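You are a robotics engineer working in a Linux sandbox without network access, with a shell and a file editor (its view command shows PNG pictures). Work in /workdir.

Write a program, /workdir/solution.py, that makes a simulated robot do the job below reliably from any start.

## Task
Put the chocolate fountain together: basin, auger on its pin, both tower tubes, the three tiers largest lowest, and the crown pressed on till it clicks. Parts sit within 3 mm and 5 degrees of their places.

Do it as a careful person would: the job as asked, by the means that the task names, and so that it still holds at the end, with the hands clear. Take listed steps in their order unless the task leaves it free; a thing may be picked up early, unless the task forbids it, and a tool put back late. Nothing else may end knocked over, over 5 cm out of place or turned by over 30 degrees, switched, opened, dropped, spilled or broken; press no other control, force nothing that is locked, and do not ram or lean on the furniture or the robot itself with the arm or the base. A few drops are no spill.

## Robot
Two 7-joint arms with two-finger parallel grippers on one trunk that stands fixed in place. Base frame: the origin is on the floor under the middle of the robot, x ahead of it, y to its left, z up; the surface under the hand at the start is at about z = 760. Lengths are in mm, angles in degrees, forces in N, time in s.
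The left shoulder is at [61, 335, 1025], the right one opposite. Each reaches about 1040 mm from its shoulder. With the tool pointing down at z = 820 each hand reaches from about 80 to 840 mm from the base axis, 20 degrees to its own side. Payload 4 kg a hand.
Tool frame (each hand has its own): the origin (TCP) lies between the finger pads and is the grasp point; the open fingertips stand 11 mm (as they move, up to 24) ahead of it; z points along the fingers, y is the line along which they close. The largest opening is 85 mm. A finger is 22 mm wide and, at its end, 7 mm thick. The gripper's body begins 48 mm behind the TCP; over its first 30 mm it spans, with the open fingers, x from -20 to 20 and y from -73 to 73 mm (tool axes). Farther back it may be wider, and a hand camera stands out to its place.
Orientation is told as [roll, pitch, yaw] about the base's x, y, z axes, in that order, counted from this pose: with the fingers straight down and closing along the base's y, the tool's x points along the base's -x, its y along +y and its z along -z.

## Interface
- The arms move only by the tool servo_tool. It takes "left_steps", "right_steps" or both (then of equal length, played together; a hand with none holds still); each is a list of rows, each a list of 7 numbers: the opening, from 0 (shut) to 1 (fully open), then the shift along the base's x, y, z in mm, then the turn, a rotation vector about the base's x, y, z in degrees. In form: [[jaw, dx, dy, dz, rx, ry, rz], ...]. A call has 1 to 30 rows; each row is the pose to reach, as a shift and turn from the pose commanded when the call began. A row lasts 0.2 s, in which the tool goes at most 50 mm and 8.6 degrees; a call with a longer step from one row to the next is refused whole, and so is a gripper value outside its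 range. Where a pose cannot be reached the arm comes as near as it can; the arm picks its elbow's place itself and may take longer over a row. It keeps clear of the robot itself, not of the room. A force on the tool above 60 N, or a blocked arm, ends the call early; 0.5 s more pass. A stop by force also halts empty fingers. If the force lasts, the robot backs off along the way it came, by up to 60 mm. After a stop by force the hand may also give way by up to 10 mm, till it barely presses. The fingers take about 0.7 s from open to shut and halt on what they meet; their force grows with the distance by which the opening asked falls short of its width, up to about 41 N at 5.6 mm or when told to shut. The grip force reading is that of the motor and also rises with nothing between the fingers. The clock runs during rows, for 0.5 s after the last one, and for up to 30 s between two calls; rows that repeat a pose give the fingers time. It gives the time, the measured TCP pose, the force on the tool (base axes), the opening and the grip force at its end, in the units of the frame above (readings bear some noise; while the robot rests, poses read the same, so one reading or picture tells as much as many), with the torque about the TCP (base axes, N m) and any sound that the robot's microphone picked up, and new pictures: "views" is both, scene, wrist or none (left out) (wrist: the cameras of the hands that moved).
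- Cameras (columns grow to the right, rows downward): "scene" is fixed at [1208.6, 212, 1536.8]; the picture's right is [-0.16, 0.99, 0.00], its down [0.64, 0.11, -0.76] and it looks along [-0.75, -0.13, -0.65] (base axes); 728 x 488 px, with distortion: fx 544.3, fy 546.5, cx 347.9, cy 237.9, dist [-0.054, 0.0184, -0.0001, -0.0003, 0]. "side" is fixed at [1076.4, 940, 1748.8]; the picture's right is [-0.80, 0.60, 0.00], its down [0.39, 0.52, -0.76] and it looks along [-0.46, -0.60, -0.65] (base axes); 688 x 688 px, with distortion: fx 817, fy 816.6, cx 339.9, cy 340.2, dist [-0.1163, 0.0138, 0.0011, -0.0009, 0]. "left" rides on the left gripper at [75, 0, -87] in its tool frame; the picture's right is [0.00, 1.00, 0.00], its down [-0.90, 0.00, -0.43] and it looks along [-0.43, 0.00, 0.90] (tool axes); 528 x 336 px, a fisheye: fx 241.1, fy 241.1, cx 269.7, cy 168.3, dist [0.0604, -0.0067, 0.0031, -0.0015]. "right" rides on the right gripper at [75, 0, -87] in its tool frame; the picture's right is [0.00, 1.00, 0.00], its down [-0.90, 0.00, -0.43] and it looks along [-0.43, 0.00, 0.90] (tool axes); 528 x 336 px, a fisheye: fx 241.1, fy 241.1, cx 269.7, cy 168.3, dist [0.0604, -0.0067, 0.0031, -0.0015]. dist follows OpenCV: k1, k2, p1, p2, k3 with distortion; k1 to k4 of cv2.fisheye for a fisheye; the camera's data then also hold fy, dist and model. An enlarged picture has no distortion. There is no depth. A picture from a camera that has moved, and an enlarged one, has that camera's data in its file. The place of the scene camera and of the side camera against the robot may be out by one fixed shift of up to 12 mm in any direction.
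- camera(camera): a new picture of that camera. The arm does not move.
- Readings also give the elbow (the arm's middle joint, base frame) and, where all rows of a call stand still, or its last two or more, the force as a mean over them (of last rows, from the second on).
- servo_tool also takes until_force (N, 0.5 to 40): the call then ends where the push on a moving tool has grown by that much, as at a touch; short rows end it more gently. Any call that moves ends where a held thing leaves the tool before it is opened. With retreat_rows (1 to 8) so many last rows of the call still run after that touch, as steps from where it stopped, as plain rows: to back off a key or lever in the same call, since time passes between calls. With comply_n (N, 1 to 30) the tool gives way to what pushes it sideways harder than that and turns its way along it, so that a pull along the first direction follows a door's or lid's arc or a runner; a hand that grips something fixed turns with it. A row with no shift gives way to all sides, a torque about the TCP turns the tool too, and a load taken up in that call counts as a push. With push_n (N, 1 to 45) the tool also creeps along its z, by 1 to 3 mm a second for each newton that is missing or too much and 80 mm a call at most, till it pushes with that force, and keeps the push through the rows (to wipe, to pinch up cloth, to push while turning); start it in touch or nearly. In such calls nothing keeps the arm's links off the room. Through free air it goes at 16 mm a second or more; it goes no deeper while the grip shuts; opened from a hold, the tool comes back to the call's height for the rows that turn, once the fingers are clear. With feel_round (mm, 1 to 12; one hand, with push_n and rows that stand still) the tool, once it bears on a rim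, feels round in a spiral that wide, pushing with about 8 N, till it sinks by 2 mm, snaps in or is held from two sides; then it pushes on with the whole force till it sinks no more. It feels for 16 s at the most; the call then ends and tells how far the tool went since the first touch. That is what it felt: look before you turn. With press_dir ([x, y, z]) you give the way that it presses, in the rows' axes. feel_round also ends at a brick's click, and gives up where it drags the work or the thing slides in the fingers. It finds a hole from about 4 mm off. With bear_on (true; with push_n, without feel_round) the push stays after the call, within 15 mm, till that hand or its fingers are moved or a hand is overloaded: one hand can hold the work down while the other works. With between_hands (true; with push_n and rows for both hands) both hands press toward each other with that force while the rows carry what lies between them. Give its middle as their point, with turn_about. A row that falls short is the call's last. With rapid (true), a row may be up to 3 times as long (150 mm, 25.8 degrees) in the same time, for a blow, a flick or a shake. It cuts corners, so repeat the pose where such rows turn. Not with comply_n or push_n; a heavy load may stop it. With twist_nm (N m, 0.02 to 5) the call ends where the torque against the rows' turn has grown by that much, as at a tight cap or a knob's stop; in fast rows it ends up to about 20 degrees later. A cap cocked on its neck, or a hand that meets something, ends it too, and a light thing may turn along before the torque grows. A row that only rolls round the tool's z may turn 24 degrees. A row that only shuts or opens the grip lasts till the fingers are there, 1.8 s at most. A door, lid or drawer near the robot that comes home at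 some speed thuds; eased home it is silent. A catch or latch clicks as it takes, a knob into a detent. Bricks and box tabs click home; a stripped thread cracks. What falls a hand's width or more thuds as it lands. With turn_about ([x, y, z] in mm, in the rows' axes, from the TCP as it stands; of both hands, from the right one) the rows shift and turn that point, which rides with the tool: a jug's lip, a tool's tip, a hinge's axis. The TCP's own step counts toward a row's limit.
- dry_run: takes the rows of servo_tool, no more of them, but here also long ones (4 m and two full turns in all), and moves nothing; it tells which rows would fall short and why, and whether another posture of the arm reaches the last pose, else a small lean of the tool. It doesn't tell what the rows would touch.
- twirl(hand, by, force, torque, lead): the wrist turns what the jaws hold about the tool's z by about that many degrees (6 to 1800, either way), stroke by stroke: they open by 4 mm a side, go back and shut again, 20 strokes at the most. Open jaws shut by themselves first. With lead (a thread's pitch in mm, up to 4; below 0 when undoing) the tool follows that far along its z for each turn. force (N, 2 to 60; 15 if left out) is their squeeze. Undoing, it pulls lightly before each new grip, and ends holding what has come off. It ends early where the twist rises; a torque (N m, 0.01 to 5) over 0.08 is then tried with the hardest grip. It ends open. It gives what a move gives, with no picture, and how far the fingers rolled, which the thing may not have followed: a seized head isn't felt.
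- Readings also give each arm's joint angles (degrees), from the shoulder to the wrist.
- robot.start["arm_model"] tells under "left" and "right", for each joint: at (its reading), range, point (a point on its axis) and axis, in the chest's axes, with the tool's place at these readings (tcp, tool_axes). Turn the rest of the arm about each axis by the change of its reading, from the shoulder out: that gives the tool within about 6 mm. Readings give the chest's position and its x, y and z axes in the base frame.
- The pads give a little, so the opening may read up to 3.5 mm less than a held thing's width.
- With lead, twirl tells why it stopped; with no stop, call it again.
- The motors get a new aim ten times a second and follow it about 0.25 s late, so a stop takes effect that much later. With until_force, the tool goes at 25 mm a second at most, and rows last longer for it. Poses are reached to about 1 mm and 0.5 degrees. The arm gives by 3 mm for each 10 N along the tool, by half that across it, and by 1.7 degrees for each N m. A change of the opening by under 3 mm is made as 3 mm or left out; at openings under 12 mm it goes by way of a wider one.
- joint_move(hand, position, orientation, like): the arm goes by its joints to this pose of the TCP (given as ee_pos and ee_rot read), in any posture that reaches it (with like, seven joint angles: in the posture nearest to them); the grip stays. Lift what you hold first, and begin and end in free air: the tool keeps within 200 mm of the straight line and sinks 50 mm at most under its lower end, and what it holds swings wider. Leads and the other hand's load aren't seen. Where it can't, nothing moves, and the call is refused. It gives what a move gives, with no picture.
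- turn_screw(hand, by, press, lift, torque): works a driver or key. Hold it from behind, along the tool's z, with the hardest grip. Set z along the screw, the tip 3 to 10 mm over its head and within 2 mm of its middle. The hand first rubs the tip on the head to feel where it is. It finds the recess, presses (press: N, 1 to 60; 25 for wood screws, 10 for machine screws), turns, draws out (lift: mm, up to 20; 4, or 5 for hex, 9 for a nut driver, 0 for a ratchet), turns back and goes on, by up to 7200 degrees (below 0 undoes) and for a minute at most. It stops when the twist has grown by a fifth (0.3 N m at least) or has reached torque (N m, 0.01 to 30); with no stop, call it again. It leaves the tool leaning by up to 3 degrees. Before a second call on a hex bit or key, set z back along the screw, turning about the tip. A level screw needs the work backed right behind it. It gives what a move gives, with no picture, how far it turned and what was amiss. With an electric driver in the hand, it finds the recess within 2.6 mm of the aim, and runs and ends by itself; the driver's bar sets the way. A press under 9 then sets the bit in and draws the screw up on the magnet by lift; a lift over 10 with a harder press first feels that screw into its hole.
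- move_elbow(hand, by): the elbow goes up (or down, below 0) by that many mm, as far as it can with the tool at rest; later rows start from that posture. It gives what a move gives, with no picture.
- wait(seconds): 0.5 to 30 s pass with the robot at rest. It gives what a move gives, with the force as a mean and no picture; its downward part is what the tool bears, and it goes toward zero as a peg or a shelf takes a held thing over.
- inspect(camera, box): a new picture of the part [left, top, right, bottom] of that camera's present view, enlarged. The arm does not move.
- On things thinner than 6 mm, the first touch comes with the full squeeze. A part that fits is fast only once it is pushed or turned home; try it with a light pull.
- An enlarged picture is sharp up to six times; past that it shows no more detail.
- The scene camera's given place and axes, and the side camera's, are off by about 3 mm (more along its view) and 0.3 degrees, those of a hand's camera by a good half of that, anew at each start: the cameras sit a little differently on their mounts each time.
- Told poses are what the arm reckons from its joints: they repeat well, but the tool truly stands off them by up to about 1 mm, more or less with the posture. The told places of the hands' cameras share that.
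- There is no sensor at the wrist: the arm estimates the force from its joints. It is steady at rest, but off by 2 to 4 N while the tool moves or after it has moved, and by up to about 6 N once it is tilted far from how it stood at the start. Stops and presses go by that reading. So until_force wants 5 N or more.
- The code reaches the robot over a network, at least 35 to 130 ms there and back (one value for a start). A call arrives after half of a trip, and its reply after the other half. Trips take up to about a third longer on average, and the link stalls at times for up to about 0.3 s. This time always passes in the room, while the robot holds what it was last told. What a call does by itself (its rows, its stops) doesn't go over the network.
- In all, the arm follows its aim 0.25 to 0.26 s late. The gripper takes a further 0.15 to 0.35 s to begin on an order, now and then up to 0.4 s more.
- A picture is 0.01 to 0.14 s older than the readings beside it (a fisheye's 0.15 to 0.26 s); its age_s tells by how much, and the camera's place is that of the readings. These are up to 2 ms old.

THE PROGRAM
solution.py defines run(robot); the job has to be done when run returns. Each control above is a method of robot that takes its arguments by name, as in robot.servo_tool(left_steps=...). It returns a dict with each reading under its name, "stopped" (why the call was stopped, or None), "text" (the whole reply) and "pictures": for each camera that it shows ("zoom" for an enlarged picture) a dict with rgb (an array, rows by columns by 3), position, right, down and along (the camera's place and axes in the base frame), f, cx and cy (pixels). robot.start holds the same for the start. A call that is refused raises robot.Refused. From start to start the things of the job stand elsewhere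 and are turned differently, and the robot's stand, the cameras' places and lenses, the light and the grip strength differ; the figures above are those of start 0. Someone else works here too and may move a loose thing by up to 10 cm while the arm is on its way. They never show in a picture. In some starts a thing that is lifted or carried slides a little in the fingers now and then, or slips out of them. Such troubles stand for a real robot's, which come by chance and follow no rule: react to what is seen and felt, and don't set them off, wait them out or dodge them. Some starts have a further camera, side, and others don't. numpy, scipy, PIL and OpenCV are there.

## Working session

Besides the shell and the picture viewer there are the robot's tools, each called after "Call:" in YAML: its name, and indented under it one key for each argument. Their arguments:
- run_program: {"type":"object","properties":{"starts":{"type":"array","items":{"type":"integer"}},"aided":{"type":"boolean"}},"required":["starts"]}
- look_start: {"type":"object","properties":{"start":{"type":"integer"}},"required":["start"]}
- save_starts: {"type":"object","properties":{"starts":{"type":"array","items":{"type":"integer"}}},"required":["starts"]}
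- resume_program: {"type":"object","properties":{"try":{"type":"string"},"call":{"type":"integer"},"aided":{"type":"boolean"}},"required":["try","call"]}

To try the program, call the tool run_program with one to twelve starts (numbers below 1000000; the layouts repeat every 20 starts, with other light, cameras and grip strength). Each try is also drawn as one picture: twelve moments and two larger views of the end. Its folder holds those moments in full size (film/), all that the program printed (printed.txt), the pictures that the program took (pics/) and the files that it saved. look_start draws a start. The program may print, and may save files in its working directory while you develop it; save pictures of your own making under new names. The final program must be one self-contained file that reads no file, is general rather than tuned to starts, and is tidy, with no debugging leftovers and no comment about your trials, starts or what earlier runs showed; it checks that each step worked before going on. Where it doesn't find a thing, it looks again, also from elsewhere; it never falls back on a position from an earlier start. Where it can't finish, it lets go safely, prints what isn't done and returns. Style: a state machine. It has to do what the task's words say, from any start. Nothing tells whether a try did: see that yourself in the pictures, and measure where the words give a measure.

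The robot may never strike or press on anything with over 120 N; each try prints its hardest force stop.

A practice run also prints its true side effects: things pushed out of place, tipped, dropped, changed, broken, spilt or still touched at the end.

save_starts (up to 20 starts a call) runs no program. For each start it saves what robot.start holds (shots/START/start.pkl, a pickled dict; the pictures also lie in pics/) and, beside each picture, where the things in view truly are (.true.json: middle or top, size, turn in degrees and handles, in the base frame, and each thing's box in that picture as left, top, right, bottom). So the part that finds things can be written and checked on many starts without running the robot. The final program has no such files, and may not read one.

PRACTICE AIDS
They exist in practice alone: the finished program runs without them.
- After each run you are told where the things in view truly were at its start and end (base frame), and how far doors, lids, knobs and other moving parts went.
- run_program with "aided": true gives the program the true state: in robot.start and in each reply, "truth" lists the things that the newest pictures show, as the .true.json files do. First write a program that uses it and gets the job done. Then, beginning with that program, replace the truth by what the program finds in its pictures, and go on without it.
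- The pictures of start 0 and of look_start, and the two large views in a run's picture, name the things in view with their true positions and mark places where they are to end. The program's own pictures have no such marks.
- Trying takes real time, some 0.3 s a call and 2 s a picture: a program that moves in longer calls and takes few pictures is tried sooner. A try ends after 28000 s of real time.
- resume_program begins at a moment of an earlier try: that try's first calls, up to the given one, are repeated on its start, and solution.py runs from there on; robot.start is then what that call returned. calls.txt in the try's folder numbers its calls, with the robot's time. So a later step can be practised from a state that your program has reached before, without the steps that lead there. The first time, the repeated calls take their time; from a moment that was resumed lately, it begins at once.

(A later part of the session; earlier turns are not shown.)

```bash
cd /workdir; mkdir -p dev; cat > dev/summ.py <<'E'
import json,glob,pickle
for s in range(20):
    T={}
    for f in glob.glob(f'shots/{s}/pics/*.true.json'):
        for t in json.load(open(f))['things']: T[t['name']]=t
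    d=pickle.load(open(f'shots/{s}/start.pkl','rb'))
    print('---',s,list(d['pictures']),d['left_ee_pos'],d['left_ee_rot'],d['right_ee_pos'],d['right_ee_rot'],d['chest position'],d['pictures']['scene']['position'],d['pictures']['scene']['rgb'].shape,d['pictures']['left']['rgb'].shape)
    for n,t in sorted(T.items()):
        print('   ',n,t['centre'],t.get('size'),t.get('yaw'),t.get('tilt'),t.get('foot_top_z'))
E
python3 dev/summ.py
```

```text
--- 0 ['scene', 'right', 'left', 'side'] [436.9, 143.8, 1121.4] [0.1, 0.0, 0.1] [477.4, -259.6, 1058.0] [0.1, -0.1, 0.1] [-0.1, 0.0, 1024.7] [1208.6  212.  1536.8] (488, 728, 3) (336, 528, 3)
    auger [568.0, -77.0, 842.0] [23.0, 23.0, 140.0] -85.0 0 [772.0, 912.0]
    brown tape roll [695.0, -20.0, 772.0] [106.0, 106.0, 24.0] 110.0 0 [760.0, 784.0]
    chocolate fountain base [505.0, 70.0, 802.0] [140.0, 140.0, 84.0] -90.0 0 [760.0, 844.0]
    clear tape roll [710.0, -150.0, 772.0] [100.0, 100.0, 24.0] 110.0 0 [760.0, 784.0]
    drying stand [573.0, -136.0, 773.0] [184.0, 60.0, 26.0] -85.0 0 [760.0, 786.0]
    fountain basin [534.0, 308.0, 778.0] [165.0, 165.0, 36.0] -83.0 0 [760.0, 796.0]
    fountain crown [425.0, -242.0, 771.0] [54.0, 54.0, 22.0] -155.0 0 [760.0, 782.0]
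    large fountain tier [565.0, 526.0, 779.0] [116.0, 116.0, 38.0] -62.0 0 [760.0, 798.0]
    medium fountain tier [463.0, -74.0, 780.0] [92.0, 92.0, 41.0] -86.0 0 [760.0, 801.0]
    narrow tower tube [503.0, -376.0, 804.0] [38.0, 38.0, 88.0] 84.0 0 [760.0, 848.0]
    small fountain tier [572.0, -293.0, 777.0] [70.0, 70.0, 35.0] -89.0 0 [760.0, 795.0]
    spray bottle [710.0, -390.0, 895.0] [111.0, 58.0, 270.0] -120.0 0 [760.0, 1030.0]
    spray bottle trigger [728.0, -358.0, 985.0] None None None None
    turntable plate [762.0, 220.0, 871.0] None None None None
    wide tower tube [520.0, -178.0, 798.0] [46.0, 46.0, 76.0] -122.0 0 [760.0, 836.0]
--- 1 ['scene', 'right', 'left', 'side'] [448.1, 105.0, 1087.0] [-0.1, -0.1, 0.1] [469.7, -273.7, 1028.9] [0.0, 0.0, 0.0] [0.0, -0.1, 1024.7] [ 934.7 -189.1 1747.8] (488, 728, 3) (336, 528, 3)
    auger [558.0, -128.0, 842.0] [23.0, 23.0, 140.0] -86.0 0 [772.0, 912.0]
    brown tape roll [695.0, -70.0, 772.0] [106.0, 106.0, 24.0] 110.0 0 [760.0, 784.0]
    cake turntable [762.0, 170.0, 807.0] [180.0, 180.0, 94.0] 90.0 0 [760.0, 854.0]
    chocolate fountain base [505.0, 20.0, 802.0] [140.0, 140.0, 84.0] -90.0 0 [760.0, 844.0]
    clear tape roll [710.0, -200.0, 772.0] [100.0, 100.0, 24.0] 110.0 0 [760.0, 784.0]
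    drying stand [562.0, -188.0, 773.0] [184.0, 60.0, 26.0] -86.0 0 [760.0, 786.0]
    fountain basin [505.0, 246.0, 778.0] [165.0, 165.0, 36.0] 161.0 0 [760.0, 796.0]
    fountain crown [463.0, -429.0, 771.0] [54.0, 54.0, 22.0] 31.0 0 [760.0, 782.0]
    large fountain tier [476.0, 472.0, 779.0] [116.0, 116.0, 38.0] -66.0 0 [760.0, 798.0]
    medium fountain tier [454.0, -127.0, 780.0] [92.0, 92.0, 41.0] -89.0 0 [760.0, 801.0]
    narrow tower tube [595.0, -323.0, 804.0] [38.0, 38.0, 88.0] -159.0 0 [760.0, 848.0]
    small fountain tier [437.0, -251.0, 777.0] [70.0, 70.0, 35.0] 144.0 0 [760.0, 795.0]
    spray bottle [710.0, -440.0, 895.0] [111.0, 58.0, 270.0] -120.0 0 [760.0, 1030.0]
    spray bottle trigger [728.0, -408.0, 985.0] None None None None
    turntable plate [762.0, 170.0, 871.0] None None None None
    wide tower tube [540.0, -230.0, 810.0] [46.0, 46.0, 76.0] 61.0 0 [772.0, 848.0]
--- 2 ['scene', 'right', 'left', 'side'] [446.6, 109.3, 1044.2] [-0.1, 0.0, 0.0] [442.1, -315.7, 1093.8] [0.1, -0.1, 0.1] [-0.1, -0.0, 1024.9] [ 991.9  349.9 1641.9] (488, 728, 3) (336, 528, 3)
    auger [474.0, -67.0, 842.0] [23.0, 23.0, 140.0] -91.0 0 [772.0, 912.0]
    brown tape roll [595.0, -20.0, 772.0] [106.0, 106.0, 24.0] 110.0 0 [760.0, 784.0]
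    cake turntable [662.0, 220.0, 807.0] [180.0, 180.0, 94.0] 90.0 0 [760.0, 854.0]
    chocolate fountain base [405.0, 70.0, 802.0] [140.0, 140.0, 84.0] -90.0 0 [760.0, 844.0]
    clear tape roll [610.0, -150.0, 772.0] [100.0, 100.0, 24.0] 110.0 0 [760.0, 784.0]
    drying stand [473.0, -127.0, 773.0] [184.0, 60.0, 26.0] -91.0 0 [760.0, 786.0]
    fountain basin [419.0, 262.0, 778.0] [165.0, 165.0, 36.0] 159.0 0 [760.0, 796.0]
    fountain crown [440.0, -381.0, 771.0] [54.0, 54.0, 22.0] 169.0 0 [760.0, 782.0]
    large fountain tier [397.0, 539.0, 779.0] [116.0, 116.0, 38.0] -17.0 0 [760.0, 798.0]
    medium fountain tier [345.0, -90.0, 780.0] [92.0, 92.0, 41.0] -90.0 0 [760.0, 801.0]
    narrow tower tube [338.0, -282.0, 804.0] [38.0, 38.0, 88.0] -12.0 0 [760.0, 848.0]
    small fountain tier [342.0, -201.0, 777.0] [70.0, 70.0, 35.0] -83.0 0 [760.0, 795.0]
    spray bottle [610.0, -390.0, 895.0] [111.0, 58.0, 270.0] -120.0 0 [760.0, 1030.0]
    spray bottle trigger [628.0, -358.0, 985.0] None None None None
    turntable plate [662.0, 220.0, 871.0] None None None None
    wide tower tube [500.0, -261.0, 798.0] [46.0, 46.0, 76.0] -2.0 0 [760.0, 836.0]
--- 3 ['scene', 'right', 'left', 'side'] [541.6, 52.2, 1103.5] [0.0, -0.1, 0.1] [426.6, -336.9, 1087.6] [0.0, -0.1, 0.0] [0.0, -0.1, 1024.7] [1113.9  175.6 1603.7] (488, 728, 3) (336, 528, 3)
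    auger [505.0, -121.0, 842.0] [23.0, 23.0, 140.0] -80.0 0 [772.0, 912.0]
    brown tape roll [645.0, -70.0, 772.0] [106.0, 106.0, 24.0] 110.0 0 [760.0, 784.0]
    cake turntable [712.0, 170.0, 807.0] [180.0, 180.0, 94.0] 90.0 0 [760.0, 854.0]
    chocolate fountain base [455.0, 20.0, 802.0] [140.0, 140.0, 84.0] -90.0 0 [760.0, 844.0]
    clear tape roll [660.0, -200.0, 772.0] [100.0, 100.0, 24.0] 110.0 0 [760.0, 784.0]
    drying stand [515.0, -180.0, 773.0] [184.0, 60.0, 26.0] -80.0 0 [760.0, 786.0]
    fountain basin [477.0, 244.0, 778.0] [165.0, 165.0, 36.0] -107.0 0 [760.0, 796.0]
    fountain crown [374.0, -390.0, 771.0] [54.0, 54.0, 22.0] 14.0 0 [760.0, 782.0]
    large fountain tier [428.0, 538.0, 779.0] [116.0, 116.0, 38.0] -147.0 0 [760.0, 798.0]
    medium fountain tier [390.0, -131.0, 780.0] [92.0, 92.0, 41.0] 81.0 0 [760.0, 801.0]
    narrow tower tube [457.0, -409.0, 804.0] [38.0, 38.0, 88.0] 149.0 0 [760.0, 848.0]
    small fountain tier [411.0, -257.0, 777.0] [70.0, 70.0, 35.0] -93.0 0 [760.0, 795.0]
    spray bottle [660.0, -440.0, 895.0] [111.0, 58.0, 270.0] -120.0 0 [760.0, 1030.0]
    spray bottle trigger [678.0, -408.0, 985.0] None None None None
    turntable plate [712.0, 170.0, 871.0] None None None None
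    wide tower tube [516.0, -294.0, 798.0] [46.0, 46.0, 76.0] -87.0 0 [760.0, 836.0]
--- 4 ['scene', 'right', 'left', 'side'] [539.5, 66.5, 1096.8] [0.0, -0.1, 0.0] [455.3, -296.9, 1089.2] [0.0, 0.0, 0.1] [-0.0, 0.1, 1024.8] [1346.3  322.5 1823. ] (488, 728, 3) (336, 528, 3)
    auger [514.0, -131.0, 842.0] [23.0, 23.0, 140.0] -90.0 0 [772.0, 912.0]
    brown tape roll [645.0, -70.0, 772.0] [106.0, 106.0, 24.0] 110.0 0 [760.0, 784.0]
    cake turntable [712.0, 170.0, 807.0] [180.0, 180.0, 94.0] 90.0 0 [760.0, 854.0]
    chocolate fountain base [455.0, 20.0, 802.0] [140.0, 140.0, 84.0] -90.0 0 [760.0, 844.0]
    clear tape roll [660.0, -200.0, 772.0] [100.0, 100.0, 24.0] 110.0 0 [760.0, 784.0]
    drying stand [514.0, -191.0, 773.0] [184.0, 60.0, 26.0] -90.0 0 [760.0, 786.0]
    fountain basin [463.0, 289.0, 778.0] [165.0, 165.0, 36.0] -77.0 0 [760.0, 796.0]
    fountain crown [463.0, -376.0, 771.0] [54.0, 54.0, 22.0] -67.0 0 [760.0, 782.0]
    large fountain tier [446.0, 514.0, 779.0] [116.0, 116.0, 38.0] 20.0 0 [760.0, 798.0]
    medium fountain tier [406.0, -141.0, 780.0] [92.0, 92.0, 41.0] -85.0 0 [760.0, 801.0]
    narrow tower tube [514.0, -353.0, 777.0] [38.0, 38.0, 88.0] 178.0 93 [752.0, 803.0]
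    small fountain tier [409.0, -261.0, 777.0] [70.0, 70.0, 35.0] 25.0 0 [760.0, 795.0]
    spray bottle [660.0, -440.0, 895.0] [111.0, 58.0, 270.0] -120.0 0 [760.0, 1030.0]
    spray bottle trigger [678.0, -408.0, 985.0] None None None None
    turntable plate [712.0, 170.0, 871.0] None None None None
    wide tower tube [514.0, -191.0, 810.0] [46.0, 46.0, 76.0] -90.0 0 [772.0, 848.0]
--- 5 ['scene', 'right', 'left', 'side'] [539.4, 62.9, 1092.2] [-0.1, 0.0, 0.0] [398.5, -452.3, 1126.5] [0.0, 0.0, 0.0] [0.0, -0.1, 1025.0] [ 641.7 -567.9 1657.5] (488, 728, 3) (336, 528, 3)
    auger [474.0, -147.0, 842.0] [23.0, 23.0, 140.0] -89.0 0 [772.0, 912.0]
    brown tape roll [595.0, -70.0, 772.0] [106.0, 106.0, 24.0] 110.0 0 [760.0, 784.0]
    cake turntable [662.0, 170.0, 807.0] [180.0, 180.0, 94.0] 90.0 0 [760.0, 854.0]
    chocolate fountain base [405.0, 20.0, 802.0] [140.0, 140.0, 84.0] -90.0 0 [760.0, 844.0]
    clear tape roll [610.0, -200.0, 772.0] [100.0, 100.0, 24.0] 110.0 0 [760.0, 784.0]
    fountain basin [368.0, 248.0, 778.0] [165.0, 165.0, 36.0] -65.0 0 [760.0, 796.0]
    fountain crown [358.0, -342.0, 771.0] [54.0, 54.0, 22.0] -91.0 0 [760.0, 782.0]
    large fountain tier [434.0, 459.0, 779.0] [116.0, 116.0, 38.0] 169.0 0 [760.0, 798.0]
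    large purple rag [765.0, -90.0, 773.0] None None None None
    medium fountain tier [310.0, -158.0, 780.0] [92.0, 92.0, 41.0] -163.0 0 [760.0, 801.0]
    narrow tower tube [381.0, -257.0, 804.0] [38.0, 38.0, 88.0] -52.0 0 [760.0, 848.0]
    small fountain tier [383.0, -439.0, 777.0] [70.0, 70.0, 35.0] 88.0 0 [760.0, 795.0]
    spray bottle [610.0, -440.0, 895.0] [111.0, 58.0, 270.0] -120.0 0 [760.0, 1030.0]
    spray bottle trigger [628.0, -408.0, 985.0] None None None None
    turntable plate [662.0, 170.0, 871.0] None None None None
    wide tower tube [506.0, -348.0, 798.0] [46.0, 46.0, 76.0] -60.0 0 [760.0, 836.0]
--- 6 ['scene', 'right', 'left', 'side'] [445.7, 113.1, 1042.2] [0.0, 0.0, 0.1] [462.4, -410.3, 1071.2] [0.0, -0.1, 0.1] [0.0, -0.1, 1024.9] [1046.1   47.6 1539.8] (488, 728, 3) (336, 528, 3)
    auger [476.0, -154.0, 842.0] [23.0, 23.0, 140.0] -94.0 0 [772.0, 912.0]
    brown tape roll [595.0, -70.0, 772.0] [106.0, 106.0, 24.0] 110.0 0 [760.0, 784.0]
    cake turntable [662.0, 170.0, 807.0] [180.0, 180.0, 94.0] 90.0 0 [760.0, 854.0]
    chocolate fountain base [405.0, 20.0, 802.0] [140.0, 140.0, 84.0] -90.0 0 [760.0, 844.0]
    clear tape roll [610.0, -200.0, 772.0] [100.0, 100.0, 24.0] 110.0 0 [760.0, 784.0]
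    drying stand [471.0, -214.0, 773.0] [184.0, 60.0, 26.0] -94.0 0 [760.0, 786.0]
    fountain basin [468.0, 212.0, 778.0] [165.0, 165.0, 36.0] -179.0 0 [760.0, 796.0]
    fountain crown [423.0, -382.0, 771.0] [54.0, 54.0, 22.0] 91.0 0 [760.0, 782.0]
    large fountain tier [428.0, 404.0, 779.0] [116.0, 116.0, 38.0] -102.0 0 [760.0, 798.0]
    medium fountain tier [360.0, -130.0, 780.0] [92.0, 92.0, 41.0] -90.0 0 [760.0, 801.0]
    narrow tower tube [481.0, -297.0, 816.0] [38.0, 38.0, 88.0] -58.0 0 [772.0, 860.0]
    small fountain tier [349.0, -244.0, 777.0] [70.0, 70.0, 35.0] -121.0 0 [760.0, 795.0]
    spray bottle [610.0, -440.0, 895.0] [111.0, 58.0, 270.0] -120.0 0 [760.0, 1030.0]
    spray bottle trigger [628.0, -408.0, 985.0] None None None None
    turntable plate [662.0, 170.0, 871.0] None None None None
    wide tower tube [471.0, -214.0, 810.0] [46.0, 46.0, 76.0] -94.0 0 [772.0, 848.0]
--- 7 ['scene', 'right', 'left', 'side'] [451.3, 88.6, 1060.1] [-0.1, 0.0, 0.0] [396.2, -231.9, 1109.0] [0.1, 0.1, 0.0] [0.0, -0.1, 1024.7] [ 988.1  403.2 1635.1] (488, 728, 3) (336, 528, 3)
    auger [520.0, -80.0, 842.0] [23.0, 23.0, 140.0] -90.0 0 [772.0, 912.0]
    brown tape roll [645.0, -20.0, 772.0] [106.0, 106.0, 24.0] 110.0 0 [760.0, 784.0]
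    cake turntable [712.0, 220.0, 807.0] [180.0, 180.0, 94.0] 90.0 0 [760.0, 854.0]
    chocolate fountain base [455.0, 70.0, 802.0] [140.0, 140.0, 84.0] -90.0 0 [760.0, 844.0]
    clear tape roll [660.0, -150.0, 772.0] [100.0, 100.0, 24.0] 110.0 0 [760.0, 784.0]
    drying stand [520.0, -140.0, 773.0] [184.0, 60.0, 26.0] -90.0 0 [760.0, 786.0]
    fountain basin [487.0, 268.0, 778.0] [165.0, 165.0, 36.0] -74.0 0 [760.0, 796.0]
    fountain crown [400.0, -298.0, 771.0] [54.0, 54.0, 22.0] 16.0 0 [760.0, 782.0]
    large fountain tier [462.0, 544.0, 779.0] [116.0, 116.0, 38.0] 86.0 0 [760.0, 798.0]
    medium fountain tier [419.0, -82.0, 780.0] [92.0, 92.0, 41.0] -88.0 0 [760.0, 801.0]
    narrow tower tube [544.0, -268.0, 804.0] [38.0, 38.0, 88.0] 105.0 0 [760.0, 848.0]
    small fountain tier [434.0, -187.0, 777.0] [70.0, 70.0, 35.0] -91.0 0 [760.0, 795.0]
    spray bottle [660.0, -390.0, 895.0] [111.0, 58.0, 270.0] -120.0 0 [760.0, 1030.0]
    spray bottle trigger [678.0, -358.0, 985.0] None None None None
    turntable plate [712.0, 220.0, 871.0] None None None None
    wide tower tube [481.0, -334.0, 798.0] [46.0, 46.0, 76.0] 103.0 0 [760.0, 836.0]
--- 8 ['scene', 'right', 'left', 'side'] [525.2, 139.8, 1021.1] [0.0, 0.0, 0.2] [462.4, -285.8, 1051.4] [0.0, -0.1, 0.0] [-0.0, -0.1, 1024.8] [1500.6 -331.6 2065.5] (488, 728, 3) (336, 528, 3)
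    auger [416.0, -72.0, 842.0] [23.0, 23.0, 140.0] -95.0 0 [772.0, 912.0]
    brown tape roll [545.0, -20.0, 772.0] [106.0, 106.0, 24.0] 110.0 0 [760.0, 784.0]
    cake turntable [612.0, 220.0, 807.0] [180.0, 180.0, 94.0] 90.0 0 [760.0, 854.0]
    chocolate fountain base [355.0, 70.0, 802.0] [140.0, 140.0, 84.0] -90.0 0 [760.0, 844.0]
    clear tape roll [560.0, -150.0, 772.0] [100.0, 100.0, 24.0] 110.0 0 [760.0, 784.0]
    drying stand [411.0, -132.0, 773.0] [184.0, 60.0, 26.0] -95.0 0 [760.0, 786.0]
    fountain basin [361.0, 305.0, 778.0] [165.0, 165.0, 36.0] -12.0 0 [760.0, 796.0]
    fountain crown [381.0, -331.0, 771.0] [54.0, 54.0, 22.0] 91.0 0 [760.0, 782.0]
    large fountain tier [320.0, 512.0, 779.0] [116.0, 116.0, 38.0] 64.0 0 [760.0, 798.0]
    medium fountain tier [299.0, -95.0, 780.0] [92.0, 92.0, 41.0] -93.0 0 [760.0, 801.0]
    narrow tower tube [268.0, -380.0, 804.0] [38.0, 38.0, 88.0] 70.0 0 [760.0, 848.0]
    small fountain tier [305.0, -195.0, 777.0] [70.0, 70.0, 35.0] -90.0 0 [760.0, 795.0]
    spray bottle [560.0, -390.0, 895.0] [111.0, 58.0, 270.0] -120.0 0 [760.0, 1030.0]
    spray bottle trigger [578.0, -358.0, 985.0] None None None None
    turntable plate [612.0, 220.0, 871.0] None None None None
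    wide tower tube [411.0, -132.0, 810.0] [46.0, 46.0, 76.0] -95.0 0 [772.0, 848.0]
--- 9 ['scene', 'right', 'left', 'side'] [453.4, 77.0, 1026.8] [0.0, 0.0, 0.1] [451.0, -435.6, 1109.0] [0.0, 0.0, 0.1] [0.1, 0.0, 1024.8] [1125.7  173.  1607.3] (488, 728, 3) (336, 528, 3)
    auger [520.0, -180.0, 842.0] [23.0, 23.0, 140.0] -90.0 0 [772.0, 912.0]
    brown tape roll [645.0, -120.0, 772.0] [106.0, 106.0, 24.0] 110.0 0 [760.0, 784.0]
    cake turntable [712.0, 120.0, 807.0] [180.0, 180.0, 94.0] 90.0 0 [760.0, 854.0]
    chocolate fountain base [455.0, -30.0, 802.0] [140.0, 140.0, 84.0] -90.0 0 [760.0, 844.0]
    clear tape roll [660.0, -250.0, 772.0] [100.0, 100.0, 24.0] 110.0 0 [760.0, 784.0]
    drying stand [520.0, -240.0, 773.0] [184.0, 60.0, 26.0] -90.0 0 [760.0, 786.0]
    fountain basin [481.0, 186.0, 778.0] [165.0, 165.0, 36.0] -157.0 0 [760.0, 796.0]
    fountain crown [424.0, -485.0, 771.0] [54.0, 54.0, 22.0] 107.0 0 [760.0, 782.0]
    large fountain tier [434.0, 479.0, 779.0] [116.0, 116.0, 38.0] 13.0 0 [760.0, 798.0]
    medium fountain tier [411.0, -183.0, 780.0] [92.0, 92.0, 41.0] 86.0 0 [760.0, 801.0]
    narrow tower tube [580.0, -361.0, 804.0] [38.0, 38.0, 88.0] -33.0 0 [760.0, 848.0]
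    small fountain tier [393.0, -328.0, 777.0] [70.0, 70.0, 35.0] -104.0 0 [760.0, 795.0]
    spray bottle [660.0, -490.0, 895.0] [111.0, 58.0, 270.0] -120.0 0 [760.0, 1030.0]
    spray bottle trigger [679.0, -458.0, 985.0] None None None None
    turntable plate [712.0, 120.0, 871.0] None None None None
    wide tower tube [520.0, -240.0, 810.0] [46.0, 46.0, 76.0] -90.0 0 [772.0, 848.0]
--- 10 ['scene', 'right', 'left', 'side'] [455.5, 60.2, 1112.5] [0.0, 0.0, -0.1] [489.6, -391.2, 1029.3] [0.0, -0.1, 0.1] [0.1, -0.1, 1024.9] [1031.9  137.8 1690.8] (488, 728, 3) (336, 528, 3)
    auger [552.0, -176.0, 842.0] [23.0, 23.0, 140.0] -90.0 0 [772.0, 912.0]
    brown tape roll [695.0, -120.0, 772.0] [106.0, 106.0, 24.0] 110.0 0 [760.0, 784.0]
    chocolate fountain base [505.0, -30.0, 802.0] [140.0, 140.0, 84.0] -90.0 0 [760.0, 844.0]
    clear tape roll [710.0, -250.0, 772.0] [100.0, 100.0, 24.0] 110.0 0 [760.0, 784.0]
    drying stand [553.0, -236.0, 773.0] [184.0, 60.0, 26.0] -90.0 0 [760.0, 786.0]
    fountain basin [478.0, 162.0, 778.0] [165.0, 165.0, 36.0] -170.0 0 [760.0, 796.0]
    fountain crown [458.0, -489.0, 771.0] [54.0, 54.0, 22.0] -111.0 0 [760.0, 782.0]
    large fountain tier [563.0, 365.0, 779.0] [116.0, 116.0, 38.0] 151.0 0 [760.0, 798.0]
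    medium fountain tier [438.0, -182.0, 780.0] [92.0, 92.0, 41.0] -93.0 0 [760.0, 801.0]
    narrow tower tube [660.0, -343.0, 777.0] [38.0, 38.0, 88.0] -109.0 93 [752.0, 803.0]
    small fountain tier [436.0, -313.0, 777.0] [70.0, 70.0, 35.0] -93.0 0 [760.0, 795.0]
    sponge [850.0, -400.0, 776.0] None None None None
    spray bottle [710.0, -490.0, 895.0] [111.0, 58.0, 270.0] -120.0 0 [760.0, 1030.0]
    spray bottle trigger [728.0, -458.0, 985.0] None None None None
    turntable plate [762.0, 120.0, 871.0] None None None None
    wide tower tube [537.0, -400.0, 798.0] [46.0, 46.0, 76.0] -140.0 0 [760.0, 836.0]
--- 11 ['scene', 'right', 'left', 'side'] [434.5, 151.1, 1060.2] [0.0, 0.0, 0.1] [404.1, -219.4, 1113.9] [0.2, -0.1, 0.0] [-0.1, -0.1, 1024.9] [ 940.7 -597.1 1500.6] (488, 728, 3) (336, 528, 3)
    auger [618.0, -49.0, 842.0] [23.0, 23.0, 140.0] -91.0 0 [772.0, 912.0]
    chocolate fountain base [555.0, 70.0, 802.0] [140.0, 140.0, 84.0] -90.0 0 [760.0, 844.0]
    drying stand [617.0, -109.0, 773.0] [184.0, 60.0, 26.0] -91.0 0 [760.0, 786.0]
    fountain basin [578.0, 325.0, 778.0] [165.0, 165.0, 36.0] -97.0 0 [760.0, 796.0]
    fountain crown [479.0, -312.0, 771.0] [54.0, 54.0, 22.0] 49.0 0 [760.0, 782.0]
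    large fountain tier [574.0, 530.0, 779.0] [116.0, 116.0, 38.0] 103.0 0 [760.0, 798.0]
    medium fountain tier [602.0, -352.0, 780.0] [92.0, 92.0, 41.0] -161.0 0 [760.0, 801.0]
    narrow tower tube [616.0, -169.0, 816.0] [38.0, 38.0, 88.0] -91.0 0 [772.0, 860.0]
    small fountain tier [531.0, -197.0, 777.0] [70.0, 70.0, 35.0] -93.0 0 [760.0, 795.0]
    spray bottle trigger [778.0, -358.0, 985.0] None None None None
    turntable plate [812.0, 220.0, 871.0] None None None None
    wide tower tube [617.0, -109.0, 810.0] [46.0, 46.0, 76.0] -91.0 0 [772.0, 848.0]
--- 12 ['scene', 'right', 'left', 'side'] [443.0, 123.1, 1063.5] [0.0, 0.0, 0.0] [407.2, -213.2, 1118.8] [0.0, -0.1, -0.1] [0.1, -0.0, 1024.7] [ 828.3  524.9 1694.2] (488, 728, 3) (336, 528, 3)
    auger [578.0, -73.0, 842.0] [23.0, 23.0, 140.0] -94.0 0 [772.0, 912.0]
    brown tape roll [695.0, -20.0, 772.0] [106.0, 106.0, 24.0] 110.0 0 [760.0, 784.0]
    cake turntable [762.0, 220.0, 807.0] [180.0, 180.0, 94.0] 90.0 0 [760.0, 854.0]
    chocolate fountain base [505.0, 70.0, 802.0] [140.0, 140.0, 84.0] -90.0 0 [760.0, 844.0]
    drying stand [574.0, -133.0, 773.0] [184.0, 60.0, 26.0] -94.0 0 [760.0, 786.0]
    fountain basin [476.0, 295.0, 778.0] [165.0, 165.0, 36.0] -4.0 0 [760.0, 796.0]
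    fountain crown [416.0, -367.0, 771.0] [54.0, 54.0, 22.0] -83.0 0 [760.0, 782.0]
    large fountain tier [548.0, 499.0, 779.0] [116.0, 116.0, 38.0] 28.0 0 [760.0, 798.0]
    medium fountain tier [476.0, -72.0, 780.0] [92.0, 92.0, 41.0] -90.0 0 [760.0, 801.0]
    narrow tower tube [518.0, -270.0, 804.0] [38.0, 38.0, 88.0] 138.0 0 [760.0, 848.0]
    small fountain tier [438.0, -184.0, 777.0] [70.0, 70.0, 35.0] -70.0 0 [760.0, 795.0]
    spray bottle [710.0, -390.0, 895.0] [111.0, 58.0, 270.0] -120.0 0 [760.0, 1030.0]
    spray bottle trigger [728.0, -358.0, 985.0] None None None None
    turntable plate [762.0, 220.0, 871.0] None None None None
    wide tower tube [574.0, -133.0, 810.0] [46.0, 46.0, 76.0] -94.0 0 [772.0, 848.0]
--- 13 ['scene', 'right', 'left', 'side'] [443.7, 119.4, 1058.3] [-0.1, 0.0, -0.1] [524.4, -424.7, 1053.1] [0.0, -0.1, 0.1] [-0.1, -0.2, 1024.6] [ 923.3  122.7 1764. ] (488, 728, 3) (336, 528, 3)
    auger [527.0, -75.0, 842.0] [23.0, 23.0, 140.0] -97.0 0 [772.0, 912.0]
    brown tape roll [645.0, -20.0, 772.0] [106.0, 106.0, 24.0] 110.0 0 [760.0, 784.0]
    cake turntable [712.0, 220.0, 807.0] [180.0, 180.0, 94.0] 90.0 0 [760.0, 854.0]
    chocolate fountain base [455.0, 70.0, 802.0] [140.0, 140.0, 84.0] -90.0 0 [760.0, 844.0]
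    drying stand [519.0, -135.0, 773.0] [184.0, 60.0, 26.0] -97.0 0 [760.0, 786.0]
    fountain basin [469.0, 332.0, 778.0] [165.0, 165.0, 36.0] -79.0 0 [760.0, 796.0]
    fountain crown [401.0, -313.0, 771.0] [54.0, 54.0, 22.0] 179.0 0 [760.0, 782.0]
    large fountain tier [444.0, 542.0, 779.0] [116.0, 116.0, 38.0] -10.0 0 [760.0, 798.0]
    medium fountain tier [413.0, -81.0, 780.0] [92.0, 92.0, 41.0] -88.0 0 [760.0, 801.0]
    narrow tower tube [417.0, -383.0, 804.0] [38.0, 38.0, 88.0] 1.0 0 [760.0, 848.0]
    small fountain tier [383.0, -190.0, 777.0] [70.0, 70.0, 35.0] -1.0 0 [760.0, 795.0]
    sponge [800.0, -300.0, 776.0] None None None None
    spray bottle [660.0, -390.0, 895.0] [111.0, 58.0, 270.0] -120.0 0 [760.0, 1030.0]
    spray bottle trigger [678.0, -358.0, 985.0] None None None None
    turntable plate [712.0, 220.0, 871.0] None None None None
    wide tower tube [498.0, -313.0, 798.0] [46.0, 46.0, 76.0] 47.0 0 [760.0, 836.0]
--- 14 ['scene', 'right', 'left', 'side'] [539.3, 66.7, 1117.4] [0.1, 0.0, 0.0] [415.6, -350.6, 1082.0] [0.0, -0.1, 0.0] [-0.1, -0.0, 1024.8] [ 896.5 -441.2 1734.4] (488, 728, 3) (336, 528, 3)
    auger [550.0, -269.0, 842.0] [23.0, 23.0, 140.0] -85.0 0 [772.0, 912.0]
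    brown tape roll [695.0, -170.0, 772.0] [106.0, 106.0, 24.0] 110.0 0 [760.0, 784.0]
    cake turntable [762.0, 70.0, 807.0] [180.0, 180.0, 94.0] 90.0 0 [760.0, 854.0]
    chocolate fountain base [505.0, -80.0, 802.0] [140.0, 140.0, 84.0] -90.0 0 [760.0, 844.0]
    clear tape roll [710.0, -300.0, 772.0] [100.0, 100.0, 24.0] 110.0 0 [760.0, 784.0]
    drying stand [556.0, -329.0, 773.0] [184.0, 60.0, 26.0] -85.0 0 [760.0, 786.0]
    fountain basin [525.0, 182.0, 778.0] [165.0, 165.0, 36.0] -77.0 0 [760.0, 796.0]
    fountain crown [537.0, -519.0, 771.0] [54.0, 54.0, 22.0] 8.0 0 [760.0, 782.0]
    large fountain tier [517.0, 417.0, 779.0] [116.0, 116.0, 38.0] 78.0 0 [760.0, 798.0]
    medium fountain tier [427.0, -221.0, 780.0] [92.0, 92.0, 41.0] -89.0 0 [760.0, 801.0]
    narrow tower tube [424.0, -512.0, 804.0] [38.0, 38.0, 88.0] 106.0 0 [760.0, 848.0]
    small fountain tier [466.0, -336.0, 777.0] [70.0, 70.0, 35.0] -89.0 0 [760.0, 795.0]
    spray bottle [710.0, -540.0, 895.0] [111.0, 58.0, 270.0] -120.0 0 [760.0, 1030.0]
    spray bottle trigger [728.0, -508.0, 985.0] None None None None
    turntable plate [762.0, 70.0, 871.0] None None None None
    wide tower tube [620.0, -35.0, 798.0] [46.0, 46.0, 76.0] 80.0 0 [760.0, 836.0]
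--- 15 ['scene', 'right', 'left', 'side'] [454.2, 72.4, 1056.7] [0.0, 0.0, 0.0] [454.7, -297.4, 1083.7] [0.1, 0.1, 0.2] [-0.1, 0.0, 1024.7] [1074.4  889.9 1625.2] (488, 728, 3) (336, 528, 3)
    auger [478.0, -98.0, 842.0] [23.0, 23.0, 140.0] -96.0 0 [772.0, 912.0]
    brown tape roll [595.0, -20.0, 772.0] [106.0, 106.0, 24.0] 110.0 0 [760.0, 784.0]
    cake turntable [662.0, 220.0, 807.0] [180.0, 180.0, 94.0] 90.0 0 [760.0, 854.0]
    chocolate fountain base [405.0, 70.0, 802.0] [140.0, 140.0, 84.0] -90.0 0 [760.0, 844.0]
    clear tape roll [610.0, -150.0, 772.0] [100.0, 100.0, 24.0] 110.0 0 [760.0, 784.0]
    drying stand [472.0, -158.0, 773.0] [184.0, 60.0, 26.0] -96.0 0 [760.0, 786.0]
    fountain basin [462.0, 241.0, 778.0] [165.0, 165.0, 36.0] 1.0 0 [760.0, 796.0]
    fountain crown [379.0, -387.0, 771.0] [54.0, 54.0, 22.0] 137.0 0 [760.0, 782.0]
    large fountain tier [426.0, 446.0, 779.0] [116.0, 116.0, 38.0] -105.0 0 [760.0, 798.0]
    medium fountain tier [353.0, -83.0, 780.0] [92.0, 92.0, 41.0] -90.0 0 [760.0, 801.0]
    narrow tower tube [567.0, -225.0, 777.0] [38.0, 38.0, 88.0] 79.0 93 [748.0, 807.0]
    small fountain tier [356.0, -248.0, 777.0] [70.0, 70.0, 35.0] -76.0 0 [760.0, 795.0]
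    spray bottle [610.0, -390.0, 895.0] [111.0, 58.0, 270.0] -120.0 0 [760.0, 1030.0]
    spray bottle trigger [628.0, -358.0, 985.0] None None None None
    turntable plate [662.0, 220.0, 871.0] None None None None
    wide tower tube [475.0, -312.0, 798.0] [46.0, 46.0, 76.0] -157.0 0 [760.0, 836.0]
--- 16 ['scene', 'right', 'left', 'side'] [450.1, 94.7, 1125.5] [0.0, 0.0, 0.0] [473.1, -266.9, 1046.4] [0.0, 0.0, 0.1] [0.2, -0.1, 1024.8] [1158.6  234.5 1588.7] (488, 728, 3) (336, 528, 3)
    auger [577.0, -90.0, 842.0] [23.0, 23.0, 140.0] -91.0 0 [772.0, 912.0]
    brown tape roll [695.0, -20.0, 772.0] [106.0, 106.0, 24.0] 110.0 0 [760.0, 784.0]
    chocolate fountain base [505.0, 70.0, 802.0] [140.0, 140.0, 84.0] -90.0 0 [760.0, 844.0]
    clear tape roll [710.0, -150.0, 772.0] [100.0, 100.0, 24.0] 110.0 0 [760.0, 784.0]
    drying stand [575.0, -150.0, 773.0] [184.0, 60.0, 26.0] -91.0 0 [760.0, 786.0]
    fountain basin [511.0, 278.0, 778.0] [165.0, 165.0, 36.0] 163.0 0 [760.0, 796.0]
    fountain crown [536.0, -383.0, 771.0] [54.0, 54.0, 22.0] 90.0 0 [760.0, 782.0]
    large fountain tier [499.0, 510.0, 779.0] [116.0, 116.0, 38.0] -71.0 0 [760.0, 798.0]
    medium fountain tier [445.0, -85.0, 780.0] [92.0, 92.0, 41.0] -98.0 0 [760.0, 801.0]
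    narrow tower tube [424.0, -347.0, 804.0] [38.0, 38.0, 88.0] -23.0 0 [760.0, 848.0]
    small fountain tier [439.0, -229.0, 777.0] [70.0, 70.0, 35.0] -100.0 0 [760.0, 795.0]
    spray bottle [710.0, -390.0, 895.0] [111.0, 58.0, 270.0] -120.0 0 [760.0, 1030.0]
    spray bottle trigger [728.0, -358.0, 985.0] None None None None
    turntable plate [762.0, 220.0, 871.0] None None None None
    wide tower tube [626.0, -286.0, 782.0] [46.0, 46.0, 76.0] 26.0 85 [746.0, 818.0]
--- 17 ['scene', 'right', 'left', 'side'] [520.0, 157.2, 1032.2] [0.0, 0.0, 0.1] [448.5, -306.9, 1072.9] [0.0, 0.0, 0.0] [0.3, -0.1, 1024.8] [1188.4  131.9 1489.1] (488, 728, 3) (336, 528, 3)
    auger [504.0, -54.0, 842.0] [23.0, 23.0, 140.0] -83.0 0 [772.0, 912.0]
    brown tape roll [645.0, 30.0, 772.0] [106.0, 106.0, 24.0] 110.0 0 [760.0, 784.0]
    cake turntable [712.0, 270.0, 807.0] [180.0, 180.0, 94.0] 90.0 0 [760.0, 854.0]
    chocolate fountain base [455.0, 120.0, 802.0] [140.0, 140.0, 84.0] -90.0 0 [760.0, 844.0]
    clear tape roll [660.0, -100.0, 772.0] [100.0, 100.0, 24.0] 110.0 0 [760.0, 784.0]
    drying stand [511.0, -114.0, 773.0] [184.0, 60.0, 26.0] -83.0 0 [760.0, 786.0]
    fountain basin [482.0, 335.0, 778.0] [165.0, 165.0, 36.0] -127.0 0 [760.0, 796.0]
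    fountain crown [506.0, -293.0, 771.0] [54.0, 54.0, 22.0] -147.0 0 [760.0, 782.0]
    large fountain tier [462.0, 600.0, 779.0] [116.0, 116.0, 38.0] 107.0 0 [760.0, 798.0]
    medium fountain tier [373.0, -36.0, 780.0] [92.0, 92.0, 41.0] 59.0 0 [760.0, 801.0]
    narrow tower tube [352.0, -141.0, 804.0] [38.0, 38.0, 88.0] -154.0 0 [760.0, 848.0]
    small fountain tier [357.0, -224.0, 777.0] [70.0, 70.0, 35.0] -173.0 0 [760.0, 795.0]
    spray bottle [660.0, -340.0, 895.0] [111.0, 58.0, 270.0] -120.0 0 [760.0, 1030.0]
    spray bottle trigger [678.0, -308.0, 985.0] None None None None
    turntable plate [712.0, 270.0, 871.0] None None None None
    wide tower tube [358.0, -319.0, 798.0] [46.0, 46.0, 76.0] -169.0 0 [760.0, 836.0]
--- 18 ['scene', 'right', 'left', 'side'] [438.3, 139.3, 1117.6] [0.0, 0.0, 0.1] [475.6, -263.4, 1085.5] [0.0, 0.0, 0.0] [0.0, 0.1, 1024.7] [ 705.4  567.  1629.6] (488, 728, 3) (336, 528, 3)
    auger [420.0, -80.0, 842.0] [23.0, 23.0, 140.0] -90.0 0 [772.0, 912.0]
    cake turntable [612.0, 220.0, 807.0] [180.0, 180.0, 94.0] 90.0 0 [760.0, 854.0]
    chocolate fountain base [355.0, 70.0, 802.0] [140.0, 140.0, 84.0] -90.0 0 [760.0, 844.0]
    clear tape roll [560.0, -150.0, 772.0] [100.0, 100.0, 24.0] 110.0 0 [760.0, 784.0]
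    drying stand [420.0, -140.0, 773.0] [184.0, 60.0, 26.0] -90.0 0 [760.0, 786.0]
    fountain basin [365.0, 296.0, 778.0] [165.0, 165.0, 36.0] -68.0 0 [760.0, 796.0]
    fountain crown [328.0, -293.0, 771.0] [54.0, 54.0, 22.0] -22.0 0 [760.0, 782.0]
    large fountain tier [338.0, 498.0, 779.0] [116.0, 116.0, 38.0] -178.0 0 [760.0, 798.0]
    medium fountain tier [288.0, -78.0, 780.0] [92.0, 92.0, 41.0] 11.0 0 [760.0, 801.0]
    narrow tower tube [394.0, -166.0, 816.0] [38.0, 38.0, 88.0] -55.0 0 [772.0, 860.0]
    small fountain tier [305.0, -197.0, 777.0] [70.0, 70.0, 35.0] 92.0 0 [760.0, 795.0]
    sponge [700.0, -300.0, 776.0] None None None None
    spray bottle [560.0, -390.0, 895.0] [111.0, 58.0, 270.0] -120.0 0 [760.0, 1030.0]
    spray bottle trigger [578.0, -358.0, 985.0] None None None None
    turntable plate [612.0, 220.0, 871.0] None None None None
    wide tower tube [453.0, -267.0, 798.0] [46.0, 46.0, 76.0] 62.0 0 [760.0, 836.0]
--- 19 ['scene', 'right', 'left', 'side'] [376.2, -9.5, 1118.9] [0.0, 0.0, 0.0] [492.6, -525.5, 1054.0] [0.0, 0.0, 0.0] [0.0, 0.1, 1024.8] [1108.8   81.6 1488.5] (488, 728, 3) (336, 528, 3)
    auger [465.0, -175.0, 842.0] [23.0, 23.0, 140.0] -93.0 0 [772.0, 912.0]
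    brown tape roll [595.0, -120.0, 772.0] [106.0, 106.0, 24.0] 110.0 0 [760.0, 784.0]
    chocolate fountain base [405.0, -30.0, 802.0] [140.0, 140.0, 84.0] -90.0 0 [760.0, 844.0]
    clear tape roll [610.0, -250.0, 772.0] [100.0, 100.0, 24.0] 110.0 0 [760.0, 784.0]
    drying stand [462.0, -235.0, 773.0] [184.0, 60.0, 26.0] -93.0 0 [760.0, 786.0]
    fountain basin [424.0, 152.0, 778.0] [165.0, 165.0, 36.0] -86.0 0 [760.0, 796.0]
    fountain crown [423.0, -450.0, 771.0] [54.0, 54.0, 22.0] -83.0 0 [760.0, 782.0]
    large fountain tier [420.0, 350.0, 779.0] [116.0, 116.0, 38.0] -46.0 0 [760.0, 798.0]
    medium fountain tier [362.0, -196.0, 780.0] [92.0, 92.0, 41.0] -87.0 0 [760.0, 801.0]
    narrow tower tube [511.0, -361.0, 804.0] [38.0, 38.0, 88.0] -79.0 0 [760.0, 848.0]
    small fountain tier [361.0, -312.0, 777.0] [70.0, 70.0, 35.0] -82.0 0 [760.0, 795.0]
    sponge [750.0, -400.0, 776.0] None None None None
    spray bottle [610.0, -490.0, 895.0] [111.0, 58.0, 270.0] -120.0 0 [760.0, 1030.0]
    spray bottle trigger [628.0, -458.0, 985.0] None None None None
    turntable plate [662.0, 120.0, 871.0] None None None None
    wide tower tube [462.0, -235.0, 810.0] [46.0, 46.0, 76.0] -93.0 0 [772.0, 848.0]
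```

```bash
cd /workdir; cat > dev/mont.py <<'E'
import pickle,cv2,numpy as np,sys
def mont(ims,cols):
    h=max(i.shape[0] for i in ims); w=max(i.shape[1] for i in ims)
    rows=(len(ims)+cols-1)//cols
    M=np.zeros((rows*h,cols*w,3),np.uint8)
    for k,i in enumerate(ims):
        M[(k//cols)*h:(k//cols)*h+i.shape[0],(k%cols)*w:(k%cols)*w+i.shape[1]]=i
    return M
if __name__=='__main__':
    for cam,cols,rng in (('scene',3,range(0,9)),('right',3,range(0,12))):
        ims=[]
        for s in rng:
            d=pickle.load(open(f'shots/{s}/start.pkl','rb'))
            im=d['pictures'][cam]['rgb'][:,:,::-1].copy()
            cv2.putText(im,str(s),(5,25),0,1,(0,255,255),2)
            ims.append(im)
        cv2.imwrite(f'dev/m_{cam}.png',mont(ims,cols))
E
python3 dev/mont.py
```

```text
(no output)
```

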